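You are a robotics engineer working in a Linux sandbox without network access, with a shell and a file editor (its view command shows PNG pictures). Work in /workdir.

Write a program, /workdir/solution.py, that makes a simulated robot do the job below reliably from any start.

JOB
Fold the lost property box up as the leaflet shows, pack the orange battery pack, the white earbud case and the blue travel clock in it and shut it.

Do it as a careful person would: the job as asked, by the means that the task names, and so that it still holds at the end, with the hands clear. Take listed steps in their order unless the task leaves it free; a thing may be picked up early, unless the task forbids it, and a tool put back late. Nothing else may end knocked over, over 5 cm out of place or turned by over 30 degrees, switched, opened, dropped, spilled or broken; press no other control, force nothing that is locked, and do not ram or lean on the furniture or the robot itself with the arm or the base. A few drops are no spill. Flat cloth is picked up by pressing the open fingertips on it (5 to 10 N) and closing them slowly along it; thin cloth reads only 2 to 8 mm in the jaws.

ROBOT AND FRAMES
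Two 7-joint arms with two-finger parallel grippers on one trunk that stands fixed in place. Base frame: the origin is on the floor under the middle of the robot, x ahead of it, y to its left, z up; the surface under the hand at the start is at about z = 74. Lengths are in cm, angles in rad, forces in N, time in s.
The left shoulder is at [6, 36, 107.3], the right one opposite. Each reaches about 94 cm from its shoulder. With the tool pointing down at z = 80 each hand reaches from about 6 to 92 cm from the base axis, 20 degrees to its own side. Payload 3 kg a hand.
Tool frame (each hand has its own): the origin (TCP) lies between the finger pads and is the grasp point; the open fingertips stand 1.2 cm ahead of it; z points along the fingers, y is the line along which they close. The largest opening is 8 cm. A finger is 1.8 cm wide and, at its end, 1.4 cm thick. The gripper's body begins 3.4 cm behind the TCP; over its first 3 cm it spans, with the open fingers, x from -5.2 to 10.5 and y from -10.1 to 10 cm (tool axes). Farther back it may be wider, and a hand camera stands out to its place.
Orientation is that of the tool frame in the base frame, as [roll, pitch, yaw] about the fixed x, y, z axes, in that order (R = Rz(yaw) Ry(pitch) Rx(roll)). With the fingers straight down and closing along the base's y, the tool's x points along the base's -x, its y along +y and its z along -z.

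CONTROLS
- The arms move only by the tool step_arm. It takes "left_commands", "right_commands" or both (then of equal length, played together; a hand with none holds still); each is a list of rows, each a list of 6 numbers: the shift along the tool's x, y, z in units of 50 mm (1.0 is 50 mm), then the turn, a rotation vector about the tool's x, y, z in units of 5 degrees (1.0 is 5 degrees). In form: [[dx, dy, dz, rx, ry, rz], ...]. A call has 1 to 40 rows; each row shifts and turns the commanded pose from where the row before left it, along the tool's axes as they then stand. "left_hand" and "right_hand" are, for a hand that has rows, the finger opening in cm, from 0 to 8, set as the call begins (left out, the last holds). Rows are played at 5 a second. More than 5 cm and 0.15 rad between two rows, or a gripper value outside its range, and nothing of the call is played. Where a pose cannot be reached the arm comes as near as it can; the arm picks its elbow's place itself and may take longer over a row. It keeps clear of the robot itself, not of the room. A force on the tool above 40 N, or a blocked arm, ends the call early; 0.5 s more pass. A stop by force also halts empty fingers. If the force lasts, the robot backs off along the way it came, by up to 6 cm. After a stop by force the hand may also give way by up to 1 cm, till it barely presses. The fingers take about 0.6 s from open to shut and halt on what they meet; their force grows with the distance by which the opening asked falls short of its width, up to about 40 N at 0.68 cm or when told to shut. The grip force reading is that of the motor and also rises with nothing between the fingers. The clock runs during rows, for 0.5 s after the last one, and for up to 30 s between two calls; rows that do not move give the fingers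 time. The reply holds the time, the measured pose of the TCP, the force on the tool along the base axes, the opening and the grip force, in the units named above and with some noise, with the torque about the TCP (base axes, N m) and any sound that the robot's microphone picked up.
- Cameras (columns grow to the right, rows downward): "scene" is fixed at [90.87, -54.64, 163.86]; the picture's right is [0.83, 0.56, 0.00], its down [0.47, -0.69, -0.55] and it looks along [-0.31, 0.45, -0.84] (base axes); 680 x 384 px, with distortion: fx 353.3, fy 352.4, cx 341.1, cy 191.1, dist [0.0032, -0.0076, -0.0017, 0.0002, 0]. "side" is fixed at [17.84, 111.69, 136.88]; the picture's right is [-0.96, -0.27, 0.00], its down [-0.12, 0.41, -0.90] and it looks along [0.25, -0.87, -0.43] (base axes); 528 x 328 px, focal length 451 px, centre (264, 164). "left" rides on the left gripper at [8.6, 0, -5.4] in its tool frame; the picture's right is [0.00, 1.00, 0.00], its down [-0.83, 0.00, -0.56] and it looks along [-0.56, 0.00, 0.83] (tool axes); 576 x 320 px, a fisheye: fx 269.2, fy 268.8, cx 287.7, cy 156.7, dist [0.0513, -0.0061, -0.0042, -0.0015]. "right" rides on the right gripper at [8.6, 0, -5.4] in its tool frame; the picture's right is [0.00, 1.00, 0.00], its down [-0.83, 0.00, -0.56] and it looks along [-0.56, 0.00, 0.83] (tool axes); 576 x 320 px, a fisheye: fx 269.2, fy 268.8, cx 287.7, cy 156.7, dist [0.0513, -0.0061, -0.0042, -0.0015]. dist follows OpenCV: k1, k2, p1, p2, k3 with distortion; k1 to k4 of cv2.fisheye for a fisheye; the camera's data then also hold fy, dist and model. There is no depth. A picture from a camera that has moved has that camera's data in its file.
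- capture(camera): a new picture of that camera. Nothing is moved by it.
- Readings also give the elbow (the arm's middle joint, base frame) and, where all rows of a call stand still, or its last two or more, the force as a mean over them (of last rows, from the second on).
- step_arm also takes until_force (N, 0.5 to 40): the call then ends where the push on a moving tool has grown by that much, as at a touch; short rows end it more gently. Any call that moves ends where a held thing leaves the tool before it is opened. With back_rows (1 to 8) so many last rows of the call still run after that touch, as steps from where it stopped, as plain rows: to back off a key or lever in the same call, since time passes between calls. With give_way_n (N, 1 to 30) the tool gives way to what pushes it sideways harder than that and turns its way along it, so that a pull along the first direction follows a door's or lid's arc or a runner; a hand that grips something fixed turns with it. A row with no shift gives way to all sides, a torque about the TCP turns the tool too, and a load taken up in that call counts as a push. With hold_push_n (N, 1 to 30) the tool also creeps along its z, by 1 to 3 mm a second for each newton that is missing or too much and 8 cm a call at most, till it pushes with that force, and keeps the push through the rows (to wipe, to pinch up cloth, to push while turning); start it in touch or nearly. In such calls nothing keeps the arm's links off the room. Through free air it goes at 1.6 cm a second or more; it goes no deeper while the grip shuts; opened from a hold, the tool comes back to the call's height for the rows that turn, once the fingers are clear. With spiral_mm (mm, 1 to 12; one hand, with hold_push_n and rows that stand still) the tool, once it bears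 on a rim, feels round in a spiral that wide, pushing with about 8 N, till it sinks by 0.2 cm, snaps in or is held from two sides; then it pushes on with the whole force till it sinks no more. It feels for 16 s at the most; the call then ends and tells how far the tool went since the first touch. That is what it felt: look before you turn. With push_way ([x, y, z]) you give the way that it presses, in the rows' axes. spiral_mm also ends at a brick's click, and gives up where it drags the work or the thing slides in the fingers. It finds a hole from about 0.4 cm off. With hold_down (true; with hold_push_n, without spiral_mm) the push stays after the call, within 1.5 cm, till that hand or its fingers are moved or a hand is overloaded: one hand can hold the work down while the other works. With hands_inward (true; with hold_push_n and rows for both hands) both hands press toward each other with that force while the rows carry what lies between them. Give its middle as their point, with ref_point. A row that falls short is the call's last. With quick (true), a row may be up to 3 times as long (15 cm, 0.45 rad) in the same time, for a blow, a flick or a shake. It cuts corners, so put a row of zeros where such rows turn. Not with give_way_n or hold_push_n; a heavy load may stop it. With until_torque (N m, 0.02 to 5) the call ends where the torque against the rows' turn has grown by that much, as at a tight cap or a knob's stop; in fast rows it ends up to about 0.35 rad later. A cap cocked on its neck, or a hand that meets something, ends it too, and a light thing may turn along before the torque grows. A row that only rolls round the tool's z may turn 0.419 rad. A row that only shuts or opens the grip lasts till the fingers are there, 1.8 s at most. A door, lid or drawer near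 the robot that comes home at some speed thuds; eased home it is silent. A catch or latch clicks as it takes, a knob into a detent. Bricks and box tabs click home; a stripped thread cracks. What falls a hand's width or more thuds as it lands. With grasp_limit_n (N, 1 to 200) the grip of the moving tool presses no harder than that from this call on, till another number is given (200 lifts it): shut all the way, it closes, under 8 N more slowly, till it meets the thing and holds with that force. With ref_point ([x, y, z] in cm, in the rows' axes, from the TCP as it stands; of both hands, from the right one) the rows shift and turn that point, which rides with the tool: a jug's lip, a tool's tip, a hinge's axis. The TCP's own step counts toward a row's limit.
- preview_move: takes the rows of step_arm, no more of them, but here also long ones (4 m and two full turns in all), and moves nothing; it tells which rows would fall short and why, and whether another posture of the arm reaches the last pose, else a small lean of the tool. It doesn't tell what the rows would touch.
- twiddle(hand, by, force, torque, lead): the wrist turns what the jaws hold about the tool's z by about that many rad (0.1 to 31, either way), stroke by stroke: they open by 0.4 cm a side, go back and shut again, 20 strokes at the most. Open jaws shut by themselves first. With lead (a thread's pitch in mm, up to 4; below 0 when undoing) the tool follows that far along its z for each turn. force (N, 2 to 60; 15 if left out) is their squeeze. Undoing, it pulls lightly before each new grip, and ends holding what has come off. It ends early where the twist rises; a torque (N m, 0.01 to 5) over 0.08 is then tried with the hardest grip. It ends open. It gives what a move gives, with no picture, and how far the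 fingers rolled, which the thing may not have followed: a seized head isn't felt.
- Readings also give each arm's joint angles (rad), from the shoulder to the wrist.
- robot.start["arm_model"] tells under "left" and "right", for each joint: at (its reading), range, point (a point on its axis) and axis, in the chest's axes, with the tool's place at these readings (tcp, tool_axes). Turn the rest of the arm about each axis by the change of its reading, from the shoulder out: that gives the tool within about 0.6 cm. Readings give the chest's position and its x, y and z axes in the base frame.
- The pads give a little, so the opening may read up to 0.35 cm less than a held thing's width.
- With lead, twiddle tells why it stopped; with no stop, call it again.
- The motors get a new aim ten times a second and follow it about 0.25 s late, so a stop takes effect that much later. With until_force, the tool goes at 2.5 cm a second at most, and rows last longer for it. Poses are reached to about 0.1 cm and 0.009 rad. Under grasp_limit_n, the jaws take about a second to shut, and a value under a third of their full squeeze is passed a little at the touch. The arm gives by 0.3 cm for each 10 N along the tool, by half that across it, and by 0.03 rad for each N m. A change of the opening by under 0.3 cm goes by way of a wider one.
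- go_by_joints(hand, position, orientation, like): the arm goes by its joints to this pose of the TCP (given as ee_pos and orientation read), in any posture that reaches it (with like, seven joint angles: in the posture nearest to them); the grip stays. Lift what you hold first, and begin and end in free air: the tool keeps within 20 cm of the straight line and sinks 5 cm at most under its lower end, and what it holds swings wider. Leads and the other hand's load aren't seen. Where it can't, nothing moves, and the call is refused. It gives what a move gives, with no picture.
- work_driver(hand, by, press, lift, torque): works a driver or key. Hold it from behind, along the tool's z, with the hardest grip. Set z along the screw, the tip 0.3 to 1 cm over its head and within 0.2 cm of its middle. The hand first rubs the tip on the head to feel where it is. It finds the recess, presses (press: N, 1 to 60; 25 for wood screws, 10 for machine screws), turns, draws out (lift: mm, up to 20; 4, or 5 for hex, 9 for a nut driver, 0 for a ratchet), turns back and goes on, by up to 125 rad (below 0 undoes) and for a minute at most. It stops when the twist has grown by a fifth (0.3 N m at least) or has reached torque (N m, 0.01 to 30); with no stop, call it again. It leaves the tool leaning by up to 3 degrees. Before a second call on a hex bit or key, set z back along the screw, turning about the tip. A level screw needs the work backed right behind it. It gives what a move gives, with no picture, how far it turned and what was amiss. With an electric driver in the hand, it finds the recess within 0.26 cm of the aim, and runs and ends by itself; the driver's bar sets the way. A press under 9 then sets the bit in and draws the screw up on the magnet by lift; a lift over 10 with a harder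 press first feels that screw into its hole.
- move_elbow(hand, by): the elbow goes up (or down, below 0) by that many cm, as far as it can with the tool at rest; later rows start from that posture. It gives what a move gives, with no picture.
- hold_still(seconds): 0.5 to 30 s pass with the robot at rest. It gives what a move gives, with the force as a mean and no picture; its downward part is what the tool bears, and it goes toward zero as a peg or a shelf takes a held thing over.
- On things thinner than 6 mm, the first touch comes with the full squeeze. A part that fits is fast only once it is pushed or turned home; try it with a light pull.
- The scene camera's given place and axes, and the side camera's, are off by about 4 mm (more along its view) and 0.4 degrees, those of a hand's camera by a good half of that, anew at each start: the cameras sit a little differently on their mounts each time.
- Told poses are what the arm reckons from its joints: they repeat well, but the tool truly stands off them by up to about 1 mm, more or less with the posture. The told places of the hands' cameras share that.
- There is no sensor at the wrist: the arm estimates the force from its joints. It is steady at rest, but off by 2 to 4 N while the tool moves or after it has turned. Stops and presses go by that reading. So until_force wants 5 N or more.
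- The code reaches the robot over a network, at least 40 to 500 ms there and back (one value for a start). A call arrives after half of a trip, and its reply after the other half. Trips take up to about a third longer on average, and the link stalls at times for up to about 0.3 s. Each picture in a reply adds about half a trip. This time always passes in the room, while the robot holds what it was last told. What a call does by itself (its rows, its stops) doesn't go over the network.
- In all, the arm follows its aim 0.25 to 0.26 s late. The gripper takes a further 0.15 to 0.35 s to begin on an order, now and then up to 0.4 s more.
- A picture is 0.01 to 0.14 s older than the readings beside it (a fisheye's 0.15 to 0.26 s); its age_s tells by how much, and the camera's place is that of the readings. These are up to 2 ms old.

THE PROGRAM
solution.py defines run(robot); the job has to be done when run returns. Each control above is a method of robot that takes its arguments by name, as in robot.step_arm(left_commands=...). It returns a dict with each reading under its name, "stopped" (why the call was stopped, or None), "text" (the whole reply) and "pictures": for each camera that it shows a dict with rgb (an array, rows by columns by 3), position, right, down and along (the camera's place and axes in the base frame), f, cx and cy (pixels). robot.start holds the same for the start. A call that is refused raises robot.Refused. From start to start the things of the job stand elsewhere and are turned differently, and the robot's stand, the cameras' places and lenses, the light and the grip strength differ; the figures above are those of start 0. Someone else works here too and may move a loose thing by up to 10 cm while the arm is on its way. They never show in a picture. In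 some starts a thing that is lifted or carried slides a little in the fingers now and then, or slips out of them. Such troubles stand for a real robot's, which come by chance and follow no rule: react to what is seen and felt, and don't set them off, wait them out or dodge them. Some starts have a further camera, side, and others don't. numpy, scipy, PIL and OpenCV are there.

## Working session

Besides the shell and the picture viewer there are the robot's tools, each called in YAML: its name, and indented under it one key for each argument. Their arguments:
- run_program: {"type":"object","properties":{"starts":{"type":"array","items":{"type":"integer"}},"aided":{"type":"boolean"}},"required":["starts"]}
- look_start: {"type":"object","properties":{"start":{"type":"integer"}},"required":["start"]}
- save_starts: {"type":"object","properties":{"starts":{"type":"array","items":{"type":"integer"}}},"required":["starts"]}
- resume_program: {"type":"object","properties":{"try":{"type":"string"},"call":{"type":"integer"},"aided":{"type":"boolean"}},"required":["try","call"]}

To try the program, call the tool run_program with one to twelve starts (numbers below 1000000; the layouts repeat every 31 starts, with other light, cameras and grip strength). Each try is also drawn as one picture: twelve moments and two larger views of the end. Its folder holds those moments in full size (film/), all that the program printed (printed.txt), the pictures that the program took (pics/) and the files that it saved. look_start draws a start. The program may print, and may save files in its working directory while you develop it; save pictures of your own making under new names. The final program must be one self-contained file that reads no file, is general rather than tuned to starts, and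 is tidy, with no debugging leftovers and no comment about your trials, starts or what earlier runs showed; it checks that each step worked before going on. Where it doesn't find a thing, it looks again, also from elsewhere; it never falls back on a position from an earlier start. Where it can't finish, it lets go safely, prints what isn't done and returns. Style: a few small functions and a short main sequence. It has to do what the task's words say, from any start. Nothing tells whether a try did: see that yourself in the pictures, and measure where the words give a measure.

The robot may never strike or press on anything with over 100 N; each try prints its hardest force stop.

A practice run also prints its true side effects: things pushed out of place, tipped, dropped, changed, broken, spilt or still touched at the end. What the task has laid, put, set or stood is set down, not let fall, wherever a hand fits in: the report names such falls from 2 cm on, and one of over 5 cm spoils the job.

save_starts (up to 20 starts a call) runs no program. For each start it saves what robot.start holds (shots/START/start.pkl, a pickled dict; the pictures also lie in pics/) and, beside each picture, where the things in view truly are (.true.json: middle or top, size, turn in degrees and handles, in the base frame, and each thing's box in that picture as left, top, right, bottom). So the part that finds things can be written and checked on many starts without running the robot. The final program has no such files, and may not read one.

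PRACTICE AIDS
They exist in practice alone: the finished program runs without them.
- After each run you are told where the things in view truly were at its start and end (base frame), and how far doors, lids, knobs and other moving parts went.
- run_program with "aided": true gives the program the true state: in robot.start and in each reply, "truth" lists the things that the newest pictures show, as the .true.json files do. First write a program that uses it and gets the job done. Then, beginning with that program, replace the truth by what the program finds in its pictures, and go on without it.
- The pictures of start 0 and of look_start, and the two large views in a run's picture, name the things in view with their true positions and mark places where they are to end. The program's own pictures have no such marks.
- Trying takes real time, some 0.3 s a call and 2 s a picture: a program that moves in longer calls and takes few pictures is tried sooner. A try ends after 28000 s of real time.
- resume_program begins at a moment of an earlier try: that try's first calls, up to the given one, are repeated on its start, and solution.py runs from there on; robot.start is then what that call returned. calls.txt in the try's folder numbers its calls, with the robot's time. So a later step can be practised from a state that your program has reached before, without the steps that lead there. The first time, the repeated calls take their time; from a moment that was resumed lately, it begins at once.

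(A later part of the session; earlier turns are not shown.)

View /workdir/tmp/all0.png

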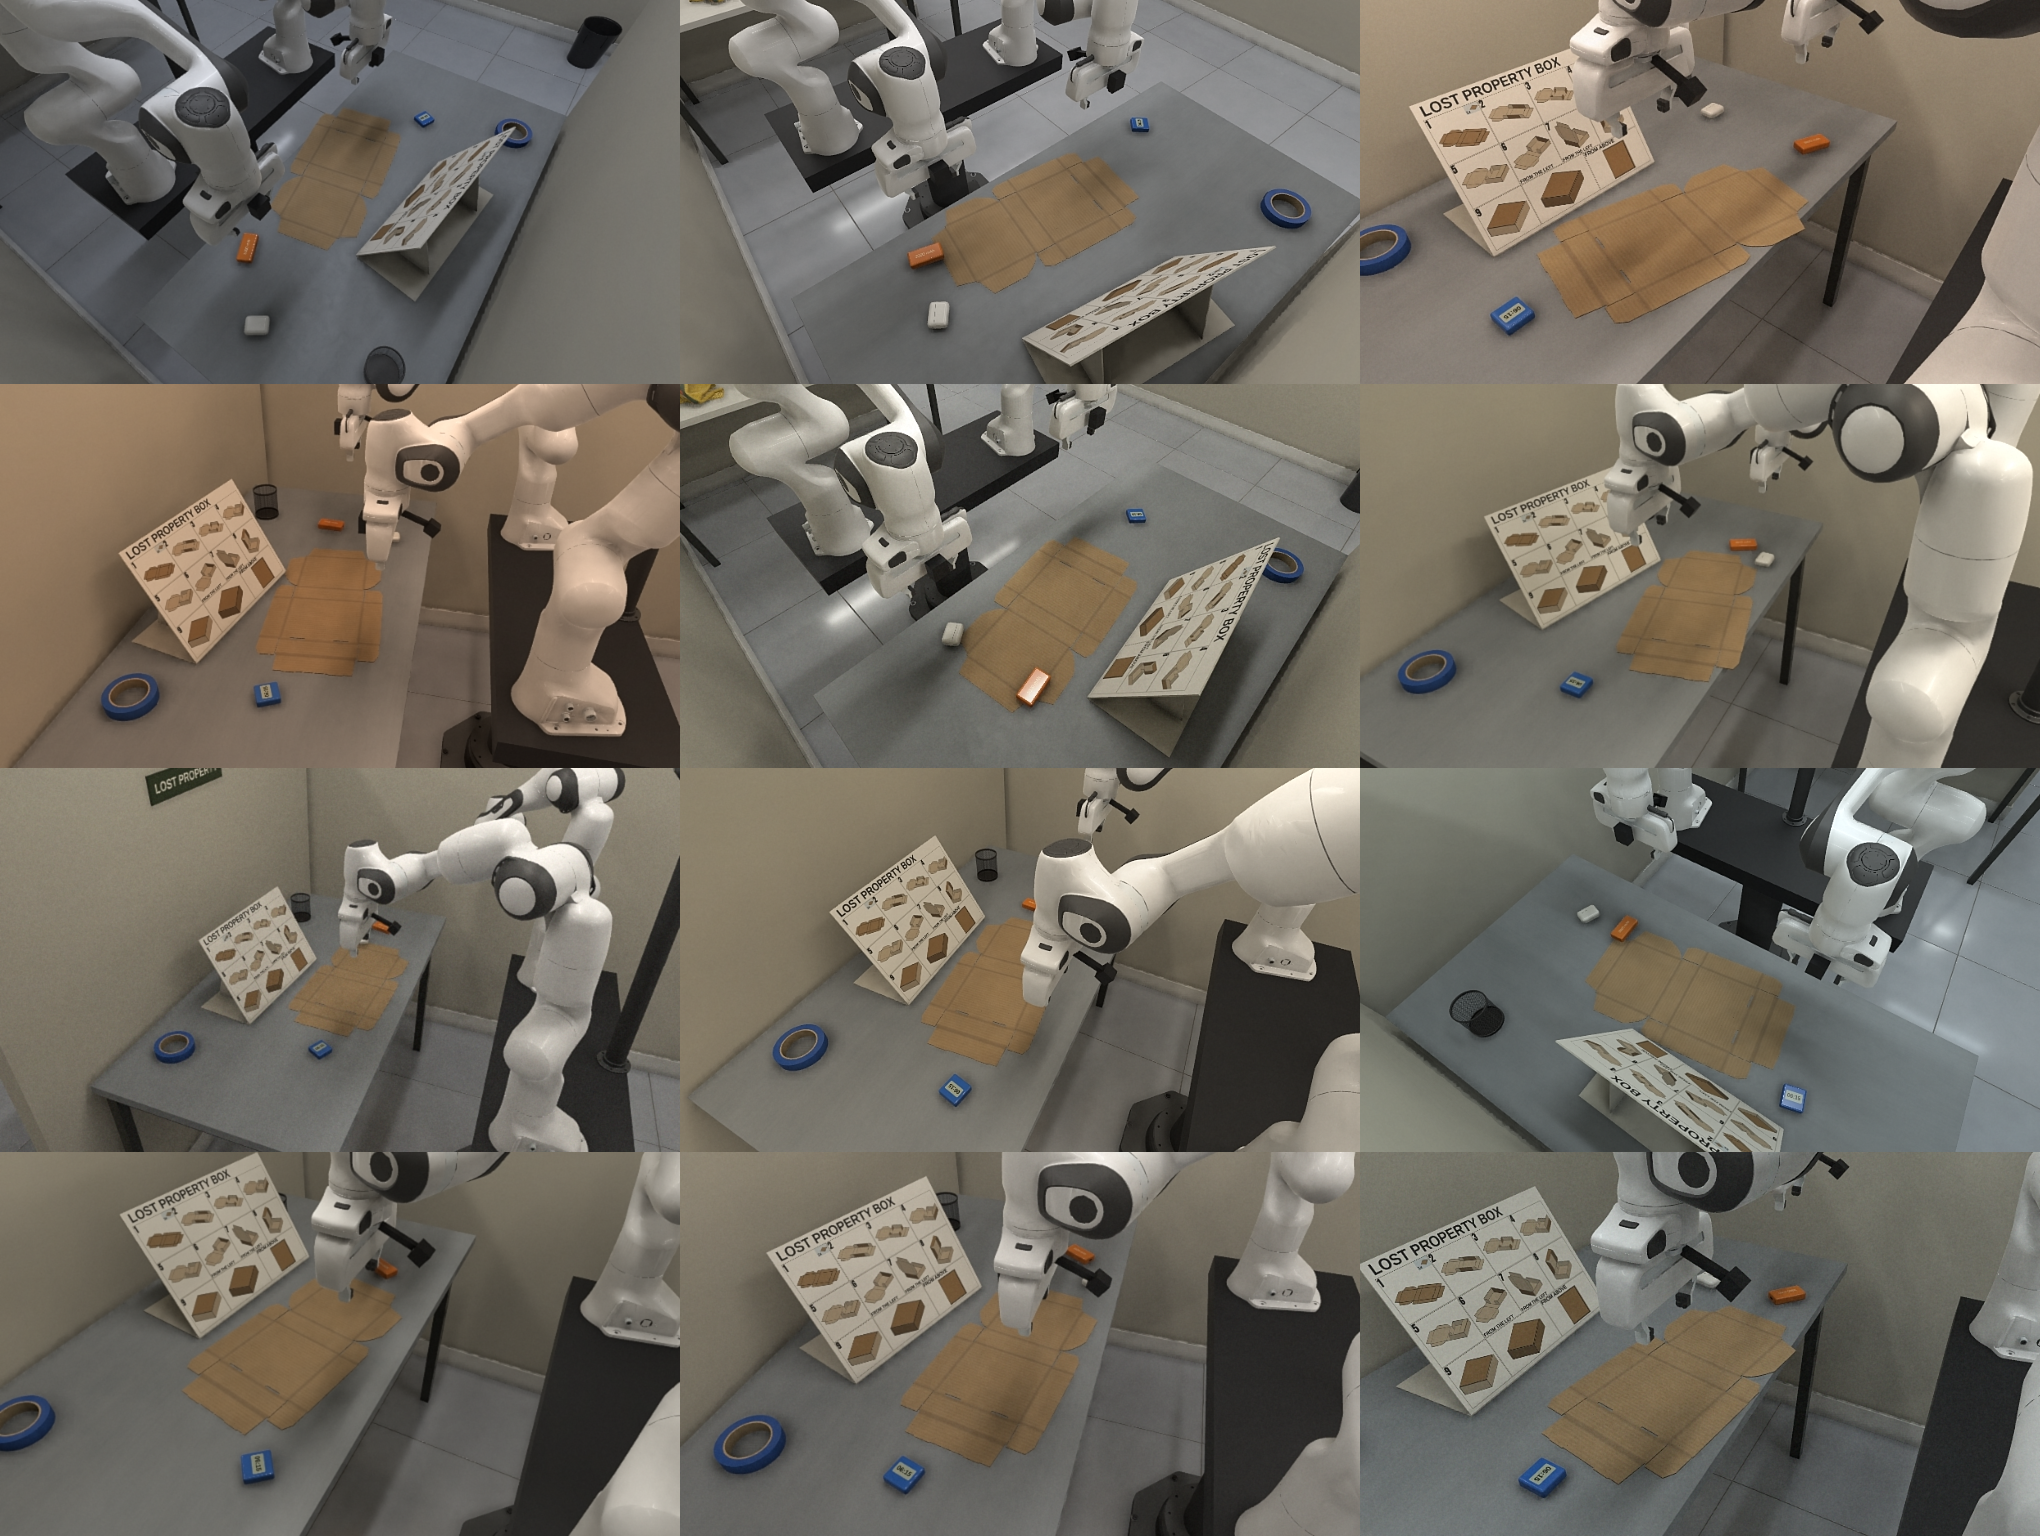

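View /workdir/tmp/all1.png

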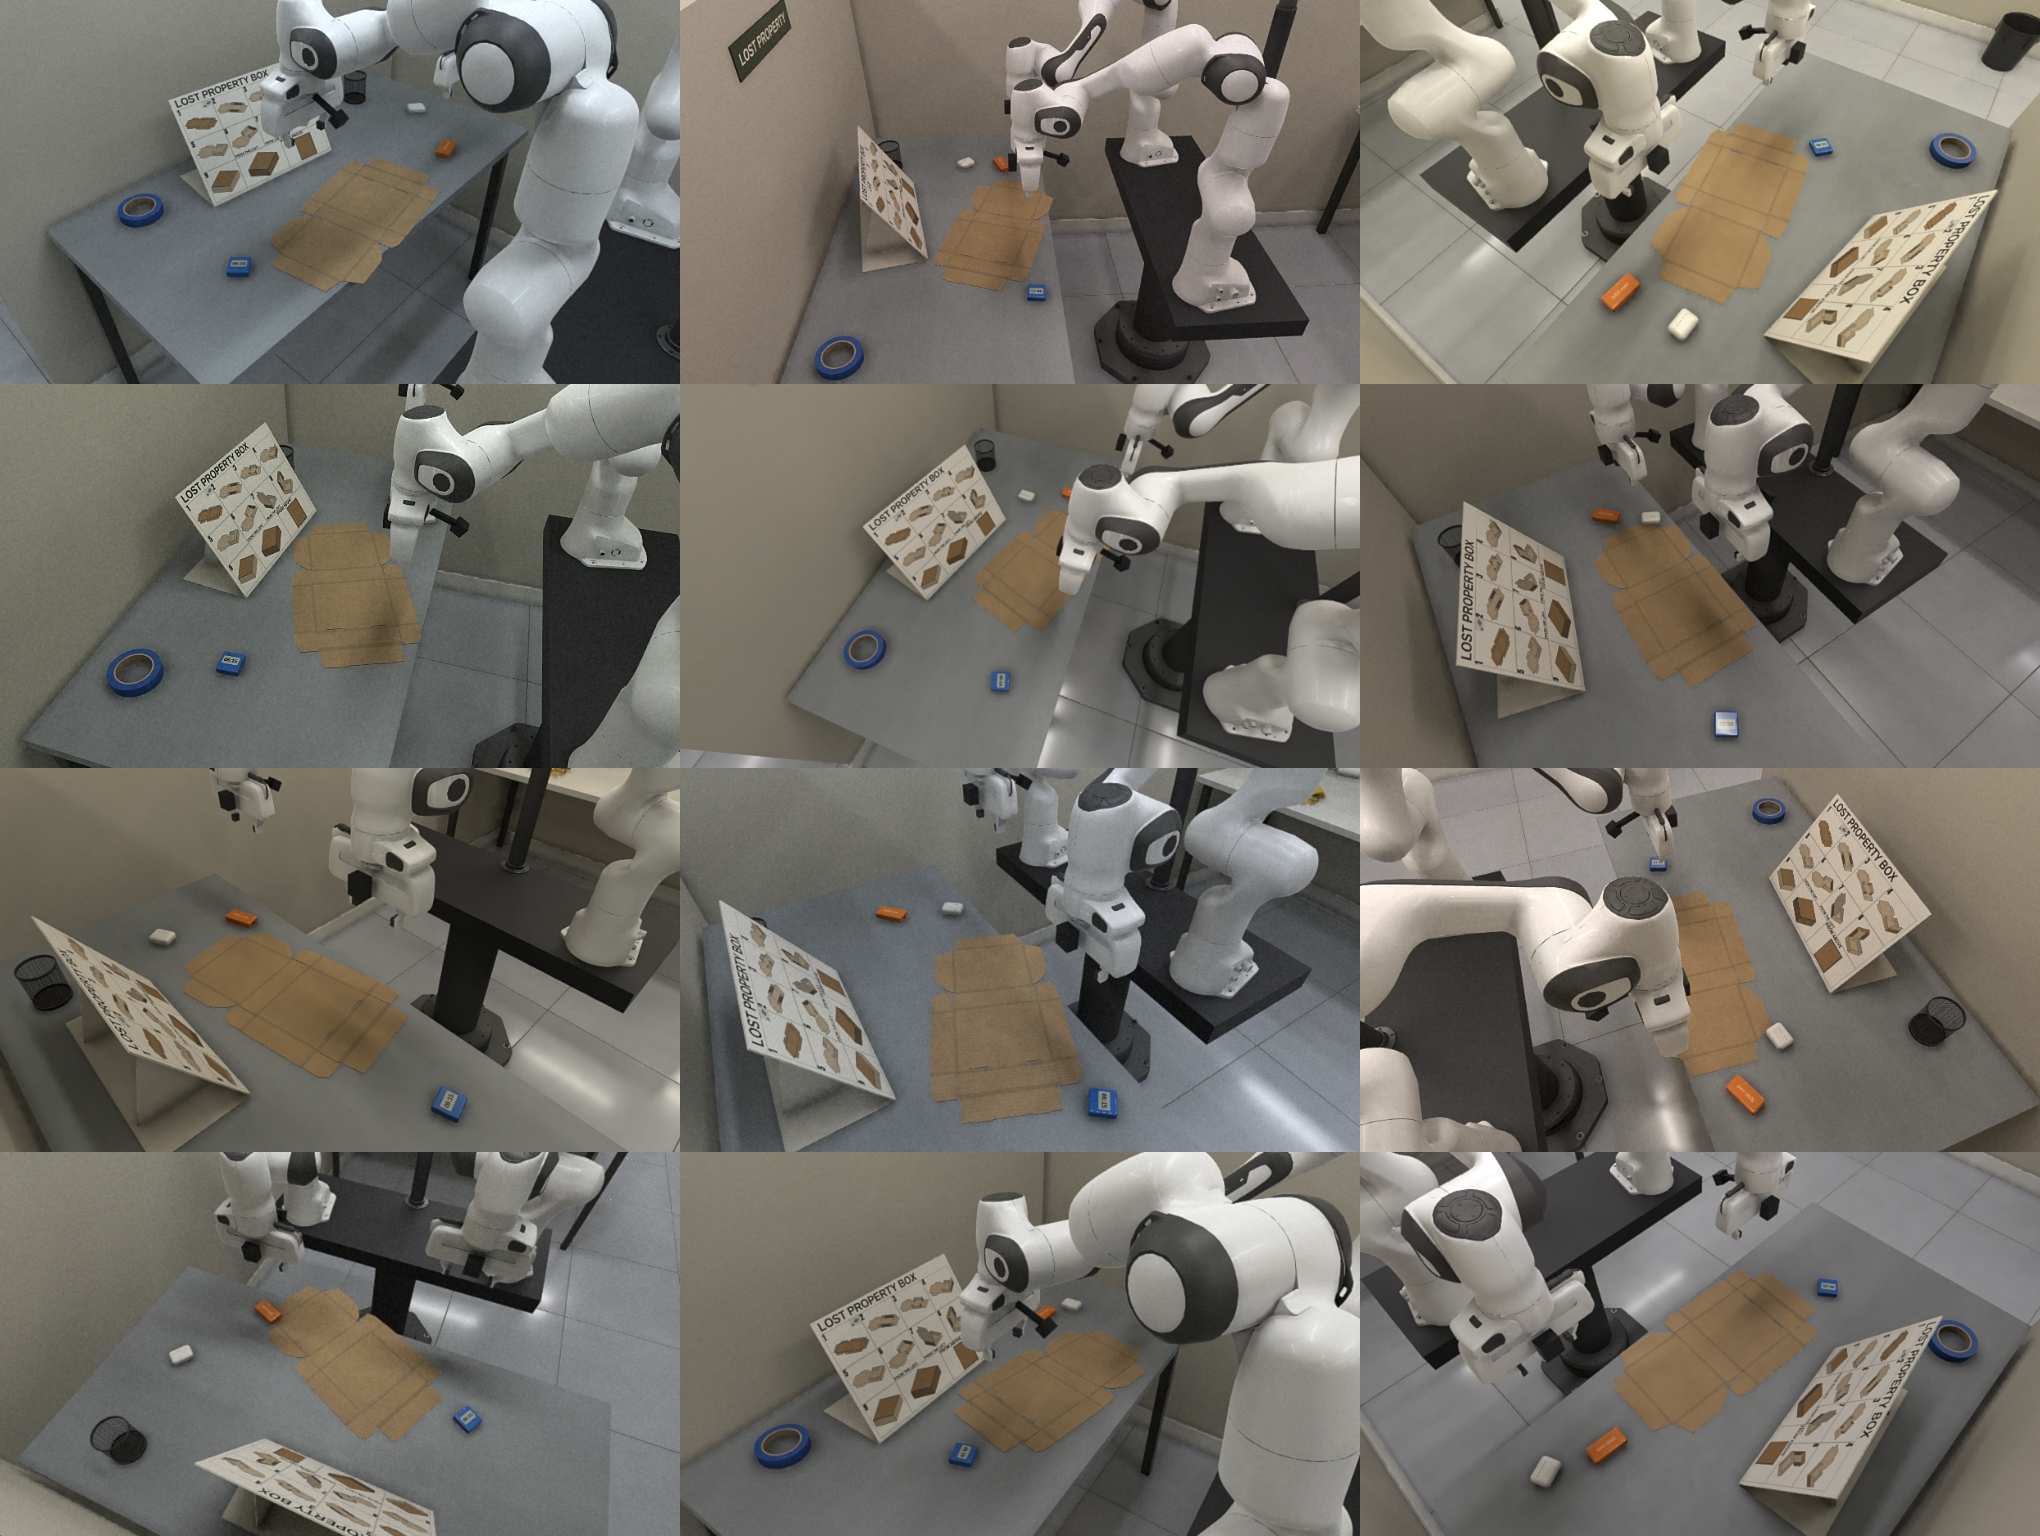

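View /workdir/tmp/all2.png

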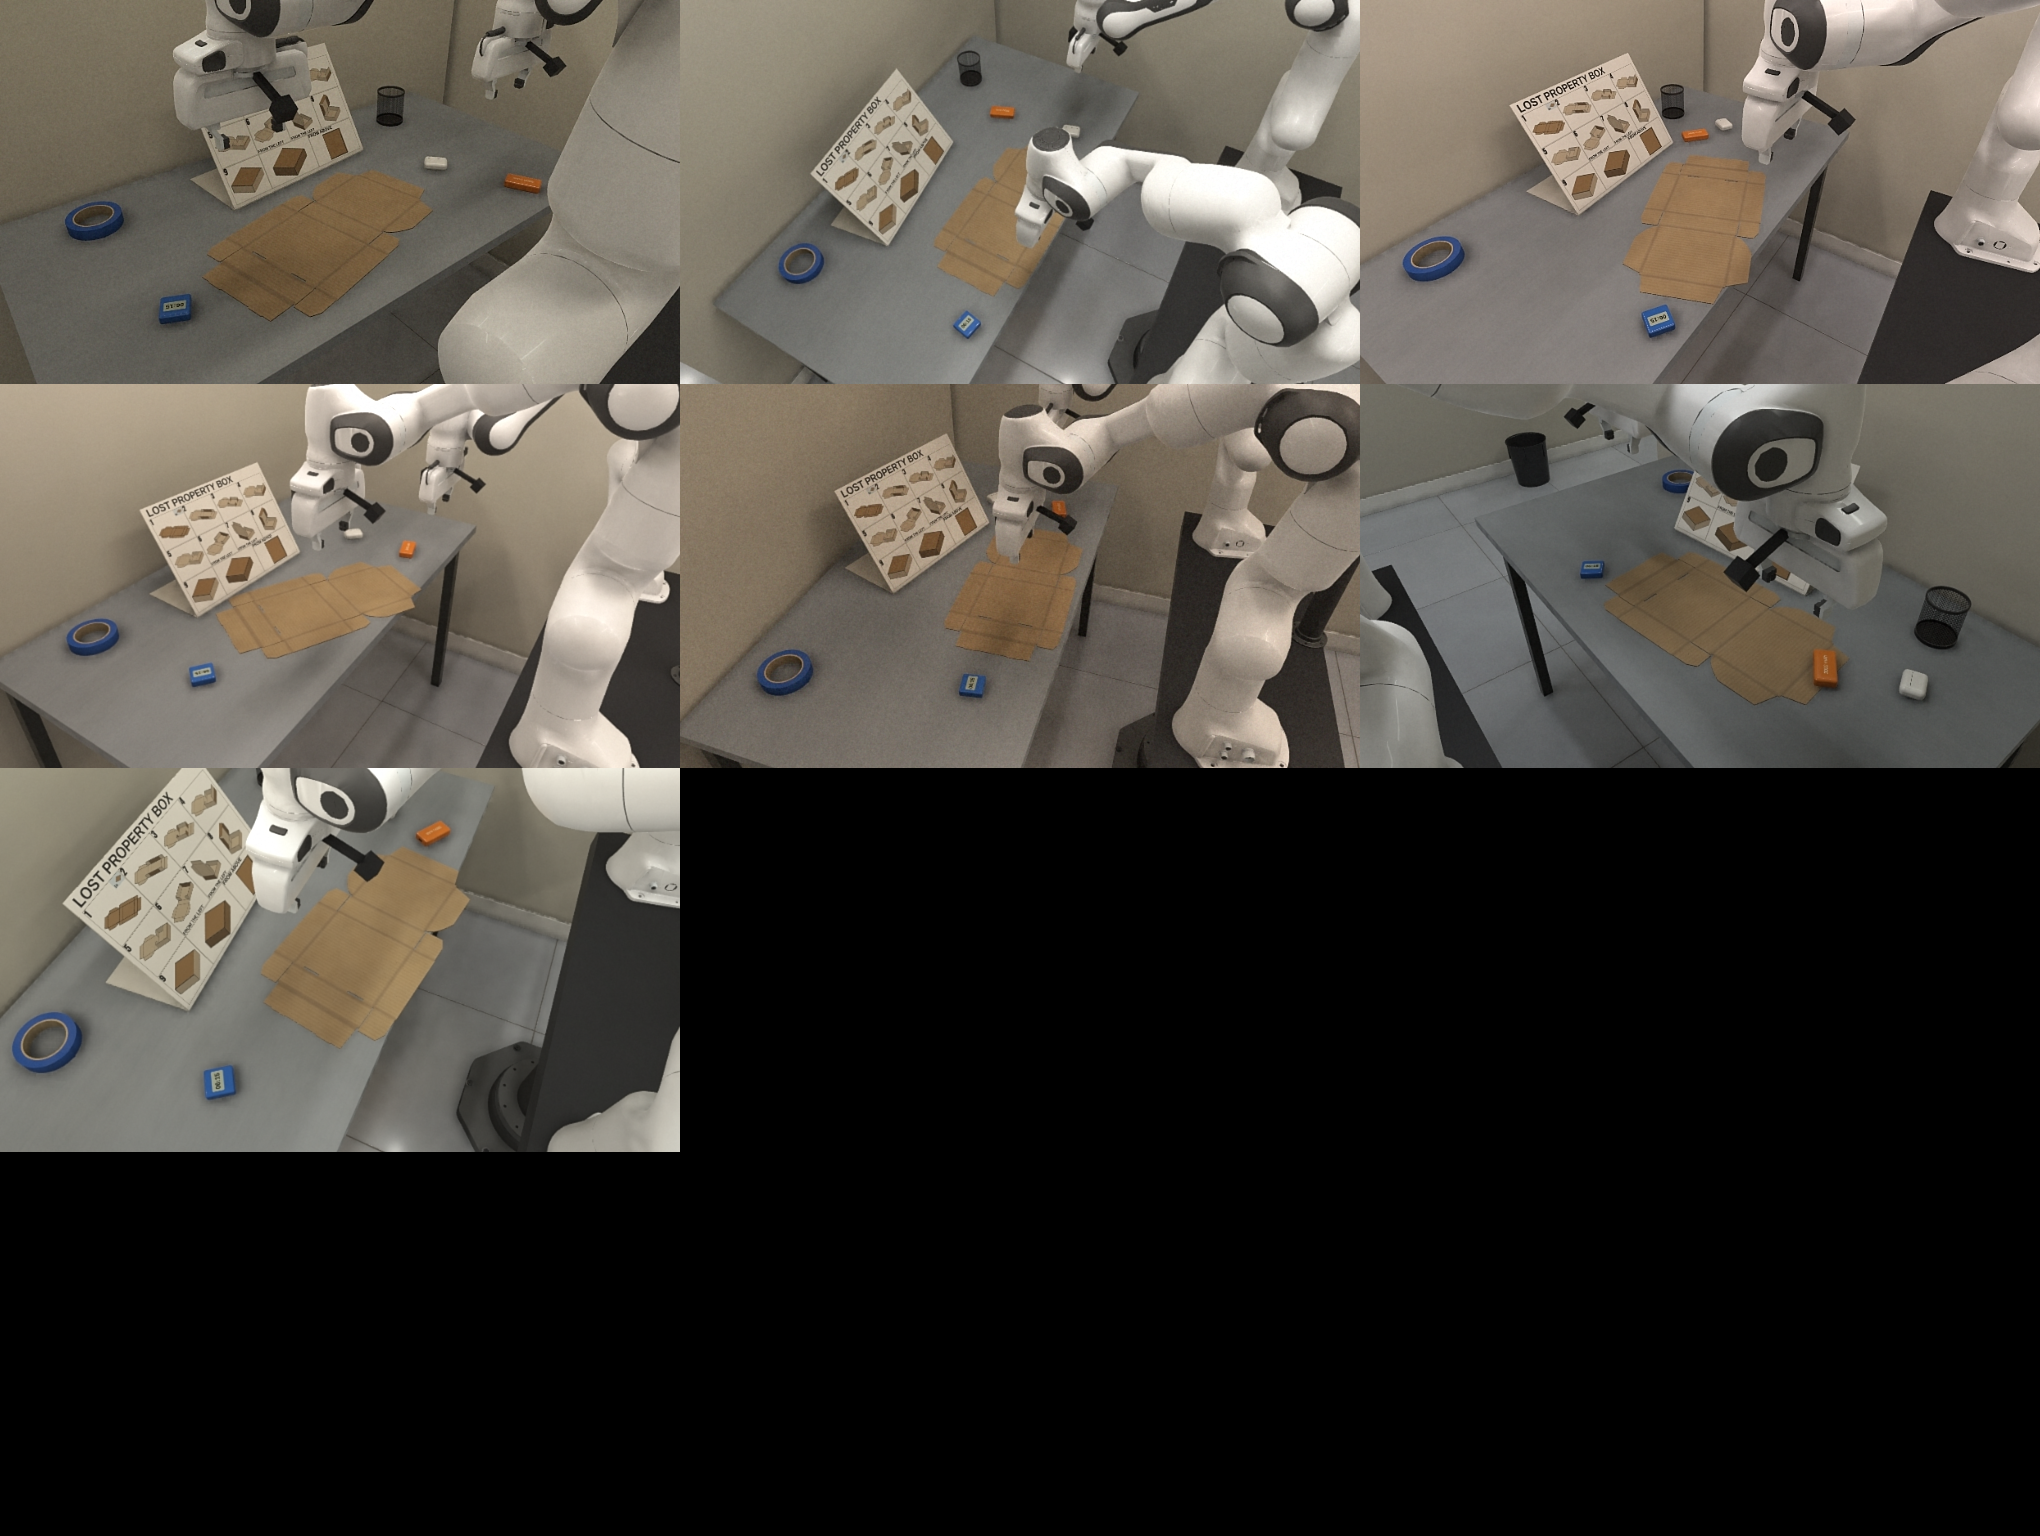

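```bash
mkdir -p /workdir/dev; cd /workdir; cat > dev/lib0.py <<'EOF'
import numpy as np, cv2, math, time, pickle
from scipy.spatial.transform import Rotation as Rot

def V(*a): return np.array(a, float)
def unit(v): v=np.asarray(v,float); return v/np.linalg.norm(v)
def rot(axis, deg): return Rot.from_rotvec(unit(axis)*math.radians(deg)).as_matrix()
X,Y,Z=np.eye(3)
DOWN=np.diag([-1.,1,-1])
def frame(z,y):
    z=unit(z); y=unit(y-z*np.dot(y,z)); return np.column_stack([np.cross(y,z),y,z])

class Bot:
    def __init__(s, robot):
        s.r=robot; s.last=robot.start; s.n=0
    def pose(s,h):
        return V(*s.last[h+'_ee_pos']), Rot.from_euler('xyz',s.last[h+'_orientation']).as_matrix()
    def force(s,h): return V(*s.last[h+'_wrist_force'])
    def call(s,name,**kw):
        r=getattr(s.r,name)(**kw); s.n+=1
        if 'left_ee_pos' in r: s.last=r
        return r
    def rows(s,start,path):
        p,R=start; out=[]
        for q,S in path:
            out.append([float(v) for v in np.r_[R.T@(q-p)/5, Rot.from_matrix(R.T@S).as_rotvec()/math.radians(5)]])
            p,R=q,S
        return out
    def line(s,a,b,step=3.0,turn=7.0,n=None):
        rv=Rot.from_matrix(a[1].T@b[1]).as_rotvec()
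        n=n or max(1,math.ceil(np.linalg.norm(b[0]-a[0])/step),math.ceil(math.degrees(np.linalg.norm(rv))/turn))
        return [(a[0]+(b[0]-a[0])*k/n, a[1]@Rot.from_rotvec(rv*k/n).as_matrix()) for k in range(1,n+1)]
    def play(s,h,path,grip=None,**kw):
        rows=s.rows(s.pose(h),path)
        for i in range(0,len(rows),40):
            a={h+'_commands':rows[i:i+40]}
            if grip is not None: a[h+'_hand']=grip
            r=s.call('step_arm',**a,**kw)
            if r['stopped']: print('STOPPED',r['stopped']); break
        return r
    def go(s,h,p,R=None,grip=None,step=3.0,turn=7.0,**kw):
        a=s.pose(h)
        return s.play(h,s.line(a,(np.asarray(p,float),a[1] if R is None else R),step,turn),grip,**kw)
    def cap(s,c):
        return s.r.capture(camera=c)['pictures'][c]
EOF
cat > dev/e1.py <<'EOF'
def run(robot):
    import os
    print(os.getcwd(), os.listdir('.'), os.path.exists('/workdir/dev'))
    print([m for m in dir(robot) if not m.startswith('_')])
    b=Bot(robot)
    print(robot.start.get('truth'))
    t=time.time()
    r=b.go('right',[45,-45,103]); print(r['text'], list(r['pictures']), time.time()-t)
    Rl=rot(Y,34)@DOWN   # camera straight down
    for y in (18,4,-12):
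        R=Rl
        p=V(50,y,100)-R@V(8.6,0,-5.4)
        t=time.time()
        r=b.go('left',p,R); print(r['stopped'],r['left_ee_pos'],p,time.time()-t)
        t=time.time()
        b.cap('left'); print(time.time()-t)
    R=rot(Y,-22)@DOWN
    for (x,y,z) in ((55,0,100),(66,12,102),(66,-8,102),(61,-8,92),(61,12,92)):
        p=V(x,y,z)-R@V(8.6,0,-5.4)
        r=b.go('left',p,R); print(r['stopped'],r['left_ee_pos'],p)
        b.cap('left')
    print(r['text'])
EOF
cat dev/lib0.py dev/e1.py > solution.py
```

```text
(no output)
```

run_program:
  starts: [0]
  aided: true

```text
start 0: the program ran to its end; ended at 19 s after 17 calls; force stops 0; side effects: none; picture: runs/003_start0/film.png
truly, at the start (base frame, cm): lost property box middle [49.7, 7.9, 74.1], turned -168.0 degrees; orange battery pack middle [46.3, -35.9, 75.0], turned 118.0 degrees; lost property box inside top [49.7, 7.7, 74.2], turned -168.0 degrees; white earbud case middle [62.0, -49.9, 75.1], turned -145.0 degrees; blue travel clock middle [64.1, 34.8, 74.9], turned 67.0 degrees; lost property box front wall middle [47.4, 18.7, 74.1], turned to -0.0 degrees (shut 90.0, open 0.0); lost property box wall top middle [46.8, 21.5, 74.1], turned to -0.0 degrees (shut 90.0, open 0.0); lost property box inner wall middle [46.2, 24.2, 74.1], turned to -0.0 degrees (shut 90.0, open 0.0); lost property box left front ear middle [59.3, 21.3, 74.1], turned to -0.0 degrees (shut 90.0, open 0.0); lost property box right front ear middle [35.5, 16.2, 74.1], turned to -0.0 degrees (shut 90.0, open 0.0); lost property box left side middle [61.6, 10.4, 74.1], turned to 0.0 degrees (shut 90.0, open 0.0); lost property box right side middle [37.8, 5.3, 74.1], turned to 0.0 degrees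 (shut 90.0, open 0.0); lost property box lid flap middle [56.4, -23.5, 74.1], turned to 0.0 degrees (shut 90.0, open 0.0); lost property box back wall middle [52.0, -3.0, 74.1], turned to -0.0 degrees (shut 90.0, open 0.0); lost property box left back ear middle [63.9, -0.3, 74.1], turned to 0.0 degrees (shut 90.0, open 0.0); lost property box right back ear middle [40.1, -5.5, 74.1], turned to 0.0 degrees (shut 90.0, open 0.0)
truly, at the end (base frame, cm): lost property box middle [49.7, 7.9, 74.1], turned -168.0 degrees; orange battery pack middle [46.3, -35.9, 75.0], turned 118.0 degrees; lost property box inside top [49.7, 7.7, 74.2], turned -168.0 degrees; white earbud case middle [62.0, -49.9, 75.1], turned -145.0 degrees; blue travel clock middle [64.1, 34.8, 74.9], turned 67.0 degrees; lost property box left side middle [61.6, 10.4, 74.1], turned to 0.0 degrees (shut 90.0, open 0.0); box leaflet middle [83.6, -1.4, 87.3], turned -96.0 degrees; lost property box left back ear middle [63.9, -0.3, 74.1], turned to 0.0 degrees (shut 90.0, open 0.0); lost property box left front ear middle [59.3, 21.3, 74.1], turned to -0.0 degrees (shut 90.0, open 0.0); lost property box left lid wing middle [65.4, -11.4, 74.1], turned to 0.0 degrees (shut 90.0, open 0.0); lost property box back wall middle [52.0, -3.0, 74.1], turned to -0.0 degrees (shut 90.0, open 0.0); lost property box front wall middle [47.4, 18.7, 74.1], turned to -0.0 degrees (shut 90.0, open 0.0); lost property box wall top middle [46.8, 21.5, 74.1], turned to -0.0 degrees (shut 90.0, open 0.0); lost property box inner wall middle [46.2, 24.2, 74.1], turned to -0.0 degrees (shut 90.0, open 0.0); lost property box lid middle [54.3, -13.4, 74.1], turned to 0.0 degrees (shut 90.0, open 0.0); lost property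 box right side middle [37.8, 5.3, 74.1], turned to 0.0 degrees (shut 90.0, open 0.0)
truly, parts that move: lost property box front wall turns from 90 (shut) to 0 (open) degrees: -0 at the start, -0 to -0 on the way, -0 at the end; lost property box wall top turns from 90 (shut) to 0 (open) degrees: -0 at the start, -0 to -0 on the way, -0 at the end; lost property box inner wall turns from 90 (shut) to 0 (open) degrees: -0 at the start, -0 to -0 on the way, -0 at the end; lost property box left front ear turns from 90 (shut) to 0 (open) degrees: -0 at the start, -0 to -0 on the way, -0 at the end; lost property box right front ear turns from 90 (shut) to 0 (open) degrees: -0 at the start, -0 to -0 on the way, -0 at the end; lost property box left side turns from 90 (shut) to 0 (open) degrees: 0 at the start, 0 to 0 on the way, 0 at the end; lost property box right side turns from 90 (shut) to 0 (open) degrees: 0 at the start, 0 to 0 on the way, 0 at the end; lost property box lid flap turns from 90 (shut) to 0 (open) degrees: 0 at the start, 0 to 0 on the way, 0 at the end
90.0, 0.0]}, {'name': 'lost property box right back ear', 'centre': [40.1, -5.5, 74.1], 'handles': [[41.0, -7.4, 74.1]], 'moves': 'turns', 'axis': [-0.98, -0.21, 0.0], 'pivot': [39.5, -2.8, 74.1], 'now': 0.0, 'shut_open': [90.0, 0.0]}]
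time: 1.6
left_ee_pos: [47.81, 19.29, 98.11]
left_orientation: [-3.141, -0.002, -3.142]
left_wrist_force: [-0.3, 1.2, 0.1]
left_wrist_torque: [-0.04, -0.09, -0.15]
left_gripper_width: 8.01
left_grasp_force: 0.0
left_joint angles: [0.264, -0.162, 0.115, 2.508, 0.028, 0.796, 0.36]
left_elbow: [8.58, 34.29, 139.8]
right_ee_pos: [44.93, -45.08, 103.03]
right_orientation: [3.14, 0.004, 3.141]
right_wrist_force: [1.2, 0.6, 0.8]
right_wrist_torque: [0.05, 0.23, 0.1]
right_gripper_width: 8.01
right_grasp_force: 0.1
right_joint angles: [-0.117, -0.405, -0.112, 2.602, -0.052, 0.941, -0.19]
right_elbow: [0.99, -36.3, 139.61]
right joints allow a turn about the tool's z of: [3.142, -4.189]
chest position: [0.01, -0.0, 107.29]
chest axes: [[1.0, 0.0, -0.0001], [0.0, 1.0, 0.0], [0.0001, 0.0, 1.0]] [] 0.7203519344329834
None [54.05, 18.0, 90.73] [54.11008145 18.         90.71413814] 0.6863100528717041
1.0294082164764404
None [54.14, 3.97, 90.67] [54.11008145  4.         90.71413814] 0.7825195789337158
1.134361982345581
None [54.14, -11.98, 90.74] [ 54.11008145 -12.          90.71413814] 0.8328244686126709
0.9934086799621582
None [64.97, -0.0, 98.25] [64.99665675  0.         98.21482389]
None [76.01, 12.04, 100.17] [ 75.99665675  12.         100.21482389]
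None [75.96, -7.99, 100.39] [ 75.99665675  -8.         100.21482389]
None [71.05, -8.03, 90.1] [70.99665675 -8.         90.21482389]
None [70.99, 12.0, 90.22] [70.99665675 12.         90.21482389]
time: 18.6
left_ee_pos: [70.99, 12.0, 90.22]
left_orientation: [-3.136, 0.379, -3.138]
left_wrist_force: [-1.5, 0.3, -1.3]
left_wrist_torque: [-0.12, -0.33, -0.01]
left_gripper_width: 8.01
left_grasp_force: 0.1
left_joint angles: [0.417, 0.522, -0.068, 1.915, -0.274, 0.363, 0.607]
left_elbow: [27.1, 27.21, 130.59]
right_ee_pos: [44.92, -44.98, 103.0]
right_orientation: [3.141, 0.0, -3.141]
right_wrist_force: [1.4, 1.1, -0.7]
right_wrist_torque: [-0.16, 0.11, 0.16]
right_gripper_width: 8.01
right_grasp_force: 0.1
right_joint angles: [-0.117, -0.403, -0.108, 2.601, -0.052, 0.942, -0.185]
right_elbow: [1.11, -36.29, 139.59]
left joints allow a turn about the tool's z of: [4.712, -2.269]
chest position: [0.0, 0.02, 107.29]
chest axes: [[1.0, 0.0001, 0.0], [-0.0001, 1.0, -0.0001], [0.0, 0.0001, 1.0]]
```

```bash
cd /workdir; ls -R runs/003_start0; head -c 900 runs/003_start0/printed.txt; cat runs/003_start0/calls.txt | cut -c1-200; python3 -c "
import cv2,glob,numpy as np
fs=sorted(glob.glob('runs/003_start0/pics/*left.png'));print(fs)
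ims=[cv2.resize(cv2.imread(f)[::-1,::-1],None,fx=1.7,fy=1.7,interpolation=cv2.INTER_CUBIC) for f in fs[-4:]]
im=np.vstack([np.hstack(ims[:2]),np.hstack(ims[2:])])
cv2.imwrite('tmp/a.png',np.clip(im*1.5,0,255).astype(np.uint8))
"
```

```text
runs/003_start0:
calls.txt
film
film.png
pics
printed.txt
solution.py

runs/003_start0/film:
00_0s.png
01_0s.png
02_5s.png
03_5s.png
04_5s.png
05_12s.png
06_12s.png
07_19s.png
08_19s.png
09_19s.png
10_19s.png
11_19s.png

runs/003_start0/pics:
000_left.json
000_left.png
000_right.json
000_right.png
000_scene.json
000_scene.png
000_side.json
000_side.png
003_left.json
003_left.png
006_left.json
006_left.png
008_left.json
008_left.png
010_left.json
010_left.png
013_left.json
013_left.png
015_left.json
015_left.png
017_left.json
017_left.png
020_left.json
020_left.png
/workdir/runs/003_start0 ['.link', 'solution.py', 'printed.txt', 'pics'] True
['Refused', 'start']
[{'name': 'lost property box', 'centre': [49.7, 7.9, 74.1], 'size': [19.2, 16.9, 0.2], 'yaw': -168.0, 'tilt': 0, 'foot_top_z': [74.0, 74.2]}, {'name': 'orange battery pack', 'centre': [46.3, -35.9, 75.0], 'size': [8.2, 4.2, 2.0], 'yaw': 118.0, 'tilt': 0, 'foot_top_z': [74.0, 76.0]}, {'name': 'lost property box inside', 'top': [49.7, 7.7, 74.2], 'size': [16.6, 13.6], 'yaw': -168.0}, {'name': 'white earbud case', 'centre': [62.0, -49.9, 75.1], 'size': [5.8, 4.4, 2.2], 'yaw': -145.0, 'tilt': 0, 'foot_top_z': [74.0, 76.2]}, {'name': 'blue travel clock', 'centre': [64.1, 34.8, 74.9], 'size': [5.2, 5.2, 1.8], 'yaw': 67.0, 'tilt': 0, 'foot_top_z': [74.0, 75.8]}, {'name': 'lost property box front wall', 'centre': [47.4, 18.7, 74.1], 'moves': 'turns', 'axis': [0.98, 0.21, 0.0], 'pivot': [47.9, 16.1,1 1.6 s step_arm
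2 3.3 s step_arm
3 3.4 s capture
4 5.2 s step_arm
5 5.3 s capture
6 7.3 s step_arm
7 7.5 s capture
8 10.0 s step_arm
9 10.1 s capture
10 12.2 s step_arm
11 12.3 s capture
12 14.4 s step_arm
13 14.6 s capture
14 16.1 s step_arm
15 16.3 s capture
16 18.6 s step_arm
17 18.7 s capture
['runs/003_start0/pics/000_left.png', 'runs/003_start0/pics/003_left.png', 'runs/003_start0/pics/006_left.png', 'runs/003_start0/pics/008_left.png', 'runs/003_start0/pics/010_left.png', 'runs/003_start0/pics/013_left.png', 'runs/003_start0/pics/015_left.png', 'runs/003_start0/pics/017_left.png', 'runs/003_start0/pics/020_left.png']
```

View /workdir/tmp/a.png

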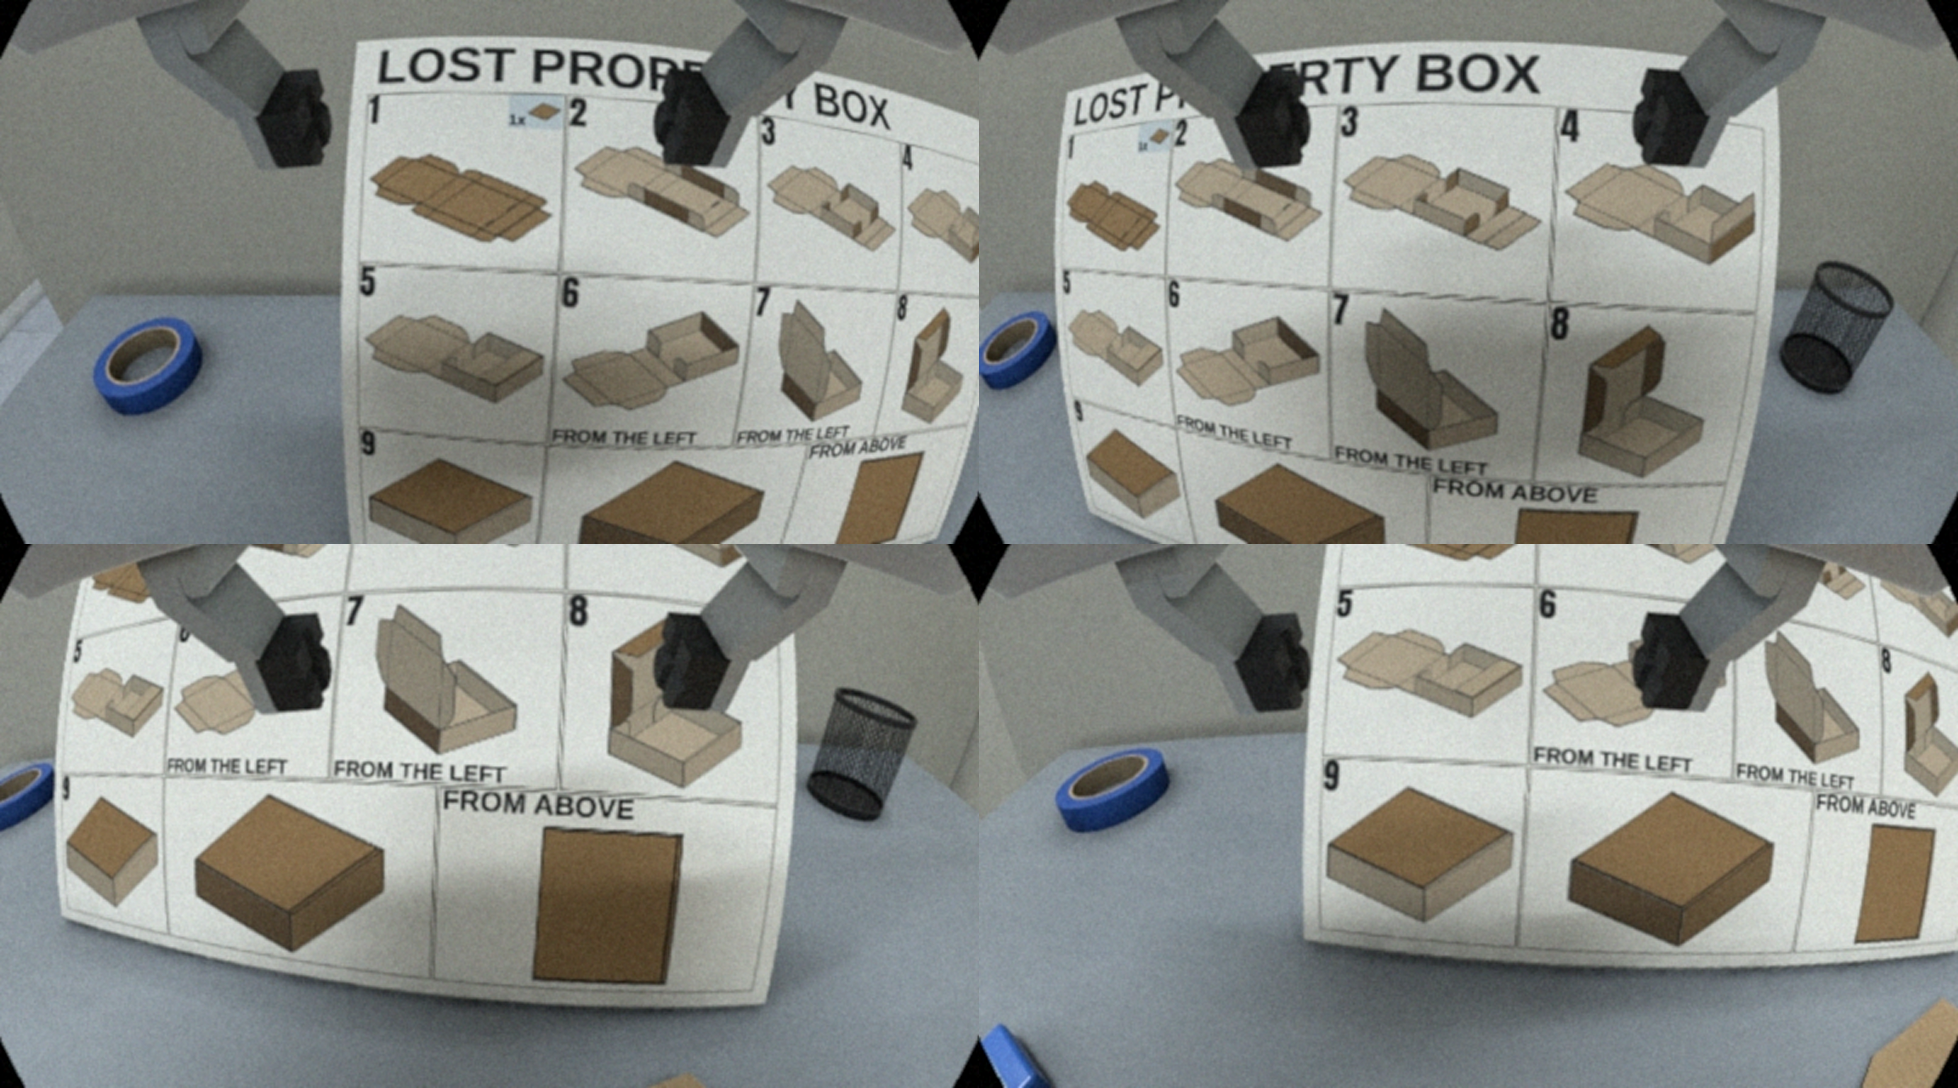

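```bash
cd /workdir; cat > dev/cam.py <<'EOF'
import numpy as np, cv2, json
def load(path):
    c=json.load(open(path.replace('.png','.json')))
    c={k:(np.array(v) if isinstance(v,list) else v) for k,v in c.items()}
    c['rgb']=cv2.imread(path)[:,:,::-1].copy(); return c
def project(c,P):
    d=np.asarray(P,float)-c['position']
    x,y,z=d@c['right'],d@c['down'],d@c['along']
    k=c.get('dist'); m=c.get('model')
    if m=='fisheye':
        r=np.hypot(x,y)+1e-9; t=np.arctan2(r,z); t2=t*t
        s=t*(1+t2*(k[0]+t2*(k[1]+t2*(k[2]+t2*k[3]))))/r
        u,v=x*s,y*s; ok=t<1.2
    else:
        ok=z>1; zz=np.where(ok,z,1); u,v=x/zz,y/zz
        if k is not None:
            r2=u*u+v*v; ok=ok&(r2<2); s=1+r2*(k[0]+r2*(k[1]+r2*k[4]))
            u,v=u*s+2*k[2]*u*v+k[3]*(r2+2*u*u), v*s+k[2]*(r2+2*v*v)+2*k[3]*u*v
    U=np.where(ok,c['cx']+c['f']*u,-1e4); W=np.where(ok,c['cy']+c.get('fy',c['f'])*v,-1e4)
    return np.stack([U,W],-1)
def ortho(c,o,ex,ey,xr,yr,res):
    xs=np.arange(xr[0],xr[1],1/res); ys=np.arange(yr[0],yr[1],1/res)
    P=np.asarray(o)+xs[None,:,None]*ex+ys[:,None,None]*ey
    uv=project(c,P).astype(np.float32)
    return cv2.remap(c['rgb'],uv[...,0],uv[...,1],cv2.INTER_CUBIC)
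EOF
cat > tmp/m.py <<'EOF'
import sys; sys.path.insert(0,'dev')
from cam import *
a=np.radians(12.2); ex=np.array([np.cos(a),np.sin(a),0]); ey=np.array([-np.sin(a),np.cos(a),0])
o=np.array([49.7,7.9,74.2]); res=30
outs=[]
for n,yr in (('008',(-38,-14)),('006',(-14,6)),('003',(6,22))):
    c=load(f'runs/003_start0/pics/{n}_left.png')
    outs.append(ortho(c,o,ey,ex,yr,(-17,17),res))
im=np.clip(np.hstack(outs)*1.7,0,255).astype(np.uint8)[:,:,::-1].copy()
for v in range(-38,22,2):
    x=(v+38)*res; cv2.line(im,(x,0),(x,12),(0,0,255),1); cv2.putText(im,str(v),(x-8,26),0,.45,(0,0,255),1)
for v in range(-16,17,2):
    y=(v+17)*res; cv2.line(im,(0,y),(12,y),(0,0,255),1); cv2.putText(im,str(v),(14,y+4),0,.45,(0,0,255),1)
cv2.imwrite('tmp/a.png',im)
EOF
python3 tmp/m.py; python3 -c "
import json,glob,numpy as np
# pivots in the box frame, averaged over all starts
from collections import defaultdict
D=defaultdict(list)
for s in range(31):
    t={}
    for f in glob.glob(f'shots/{s}/pics/*.true.json'):
        for th in json.load(open(f))['things']: t[th['name']]=th
    b=t['lost property box']; o=np.array(b['centre'])
    try: ex=np.array(t['lost property box left side']['pivot'])-np.array(t['lost property box right side']['pivot'])
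    except: continue
    ex/=np.linalg.norm(ex); ey=np.cross([0,0,1],ex); M=np.array([ex,ey,[0,0,1]])
    for n,th in t.items():
        if 'pivot' in th:
            D[n+' pivot'].append(M@(th['pivot']-o)); D[n+' centre'].append(M@(th['centre']-o))
            if 'handles' in th: D[n+' handle'].append(M@(th['handles'][0]-o))
for n in sorted(D): print(n[18:],len(D[n]),np.mean(D[n],0).round(2))
"
```

```text
back wall centre 6 [ 1.000e-02 -1.108e+01  0.000e+00]
back wall pivot 6 [ 0.02 -8.47  0.  ]
front wall centre 13 [-0.02 11.05  0.  ]
front wall pivot 13 [-0.02  8.44  0.  ]
inner wall centre 13 [-1.000e-02  1.671e+01  0.000e+00]
inner wall handle 13 [-0.03 18.45  0.  ]
inner wall pivot 13 [-0.02 14.12  0.  ]
left back ear centre 2 [ 12.14 -10.98   0.  ]
left back ear handle 2 [ 11.09 -13.14   0.  ]
left back ear pivot 2 [12.22 -8.25  0.  ]
left front ear centre 11 [12.16 11.15  0.  ]
left front ear handle 11 [11.08 13.41  0.  ]
left front ear pivot 11 [12.23  8.22  0.  ]
left lid wing centre 1 [ 11.28 -22.15   0.  ]
left lid wing handle 1 [ 12.92 -23.43   0.  ]
left lid wing pivot 1 [  9.19 -21.85   0.  ]
left side centre 13 [ 1.22e+01 -1.00e-02  0.00e+00]
left side pivot 13 [ 9.6  -0.01  0.  ]
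lid centre 9 [ 2.000e-02 -2.179e+01  0.000e+00]
lid flap centre 12 [ 1.000e-02 -3.209e+01  0.000e+00]
lid flap handle 12 [ 3.000e-02 -3.358e+01  0.000e+00]
lid flap pivot 12 [  0.03 -29.88   0.  ]
lid pivot 9 [ -0.   -13.69   0.  ]
right back ear centre 11 [-12.19 -11.02   0.  ]
right back ear handle 11 [-11.75 -13.14   0.  ]
right back ear pivot 11 [-12.26  -8.26   0.  ]
right front ear centre 13 [-12.19  11.13   0.  ]
right front ear handle 13 [-11.78  13.38   0.  ]
right front ear pivot 13 [-12.28   8.19   0.  ]
right lid wing centre 10 [-11.3  -22.16   0.  ]
right lid wing handle 10 [-12.95 -23.42   0.  ]
right lid wing pivot 10 [ -9.24 -21.83   0.  ]
right side centre 13 [-1.22e+01 -1.00e-02  0.00e+00]
right side pivot 13 [-9.6  -0.01  0.  ]
wall top centre 13 [-0.03 13.9   0.  ]
wall top pivot 13 [-0.04 13.64  0.  ]
```

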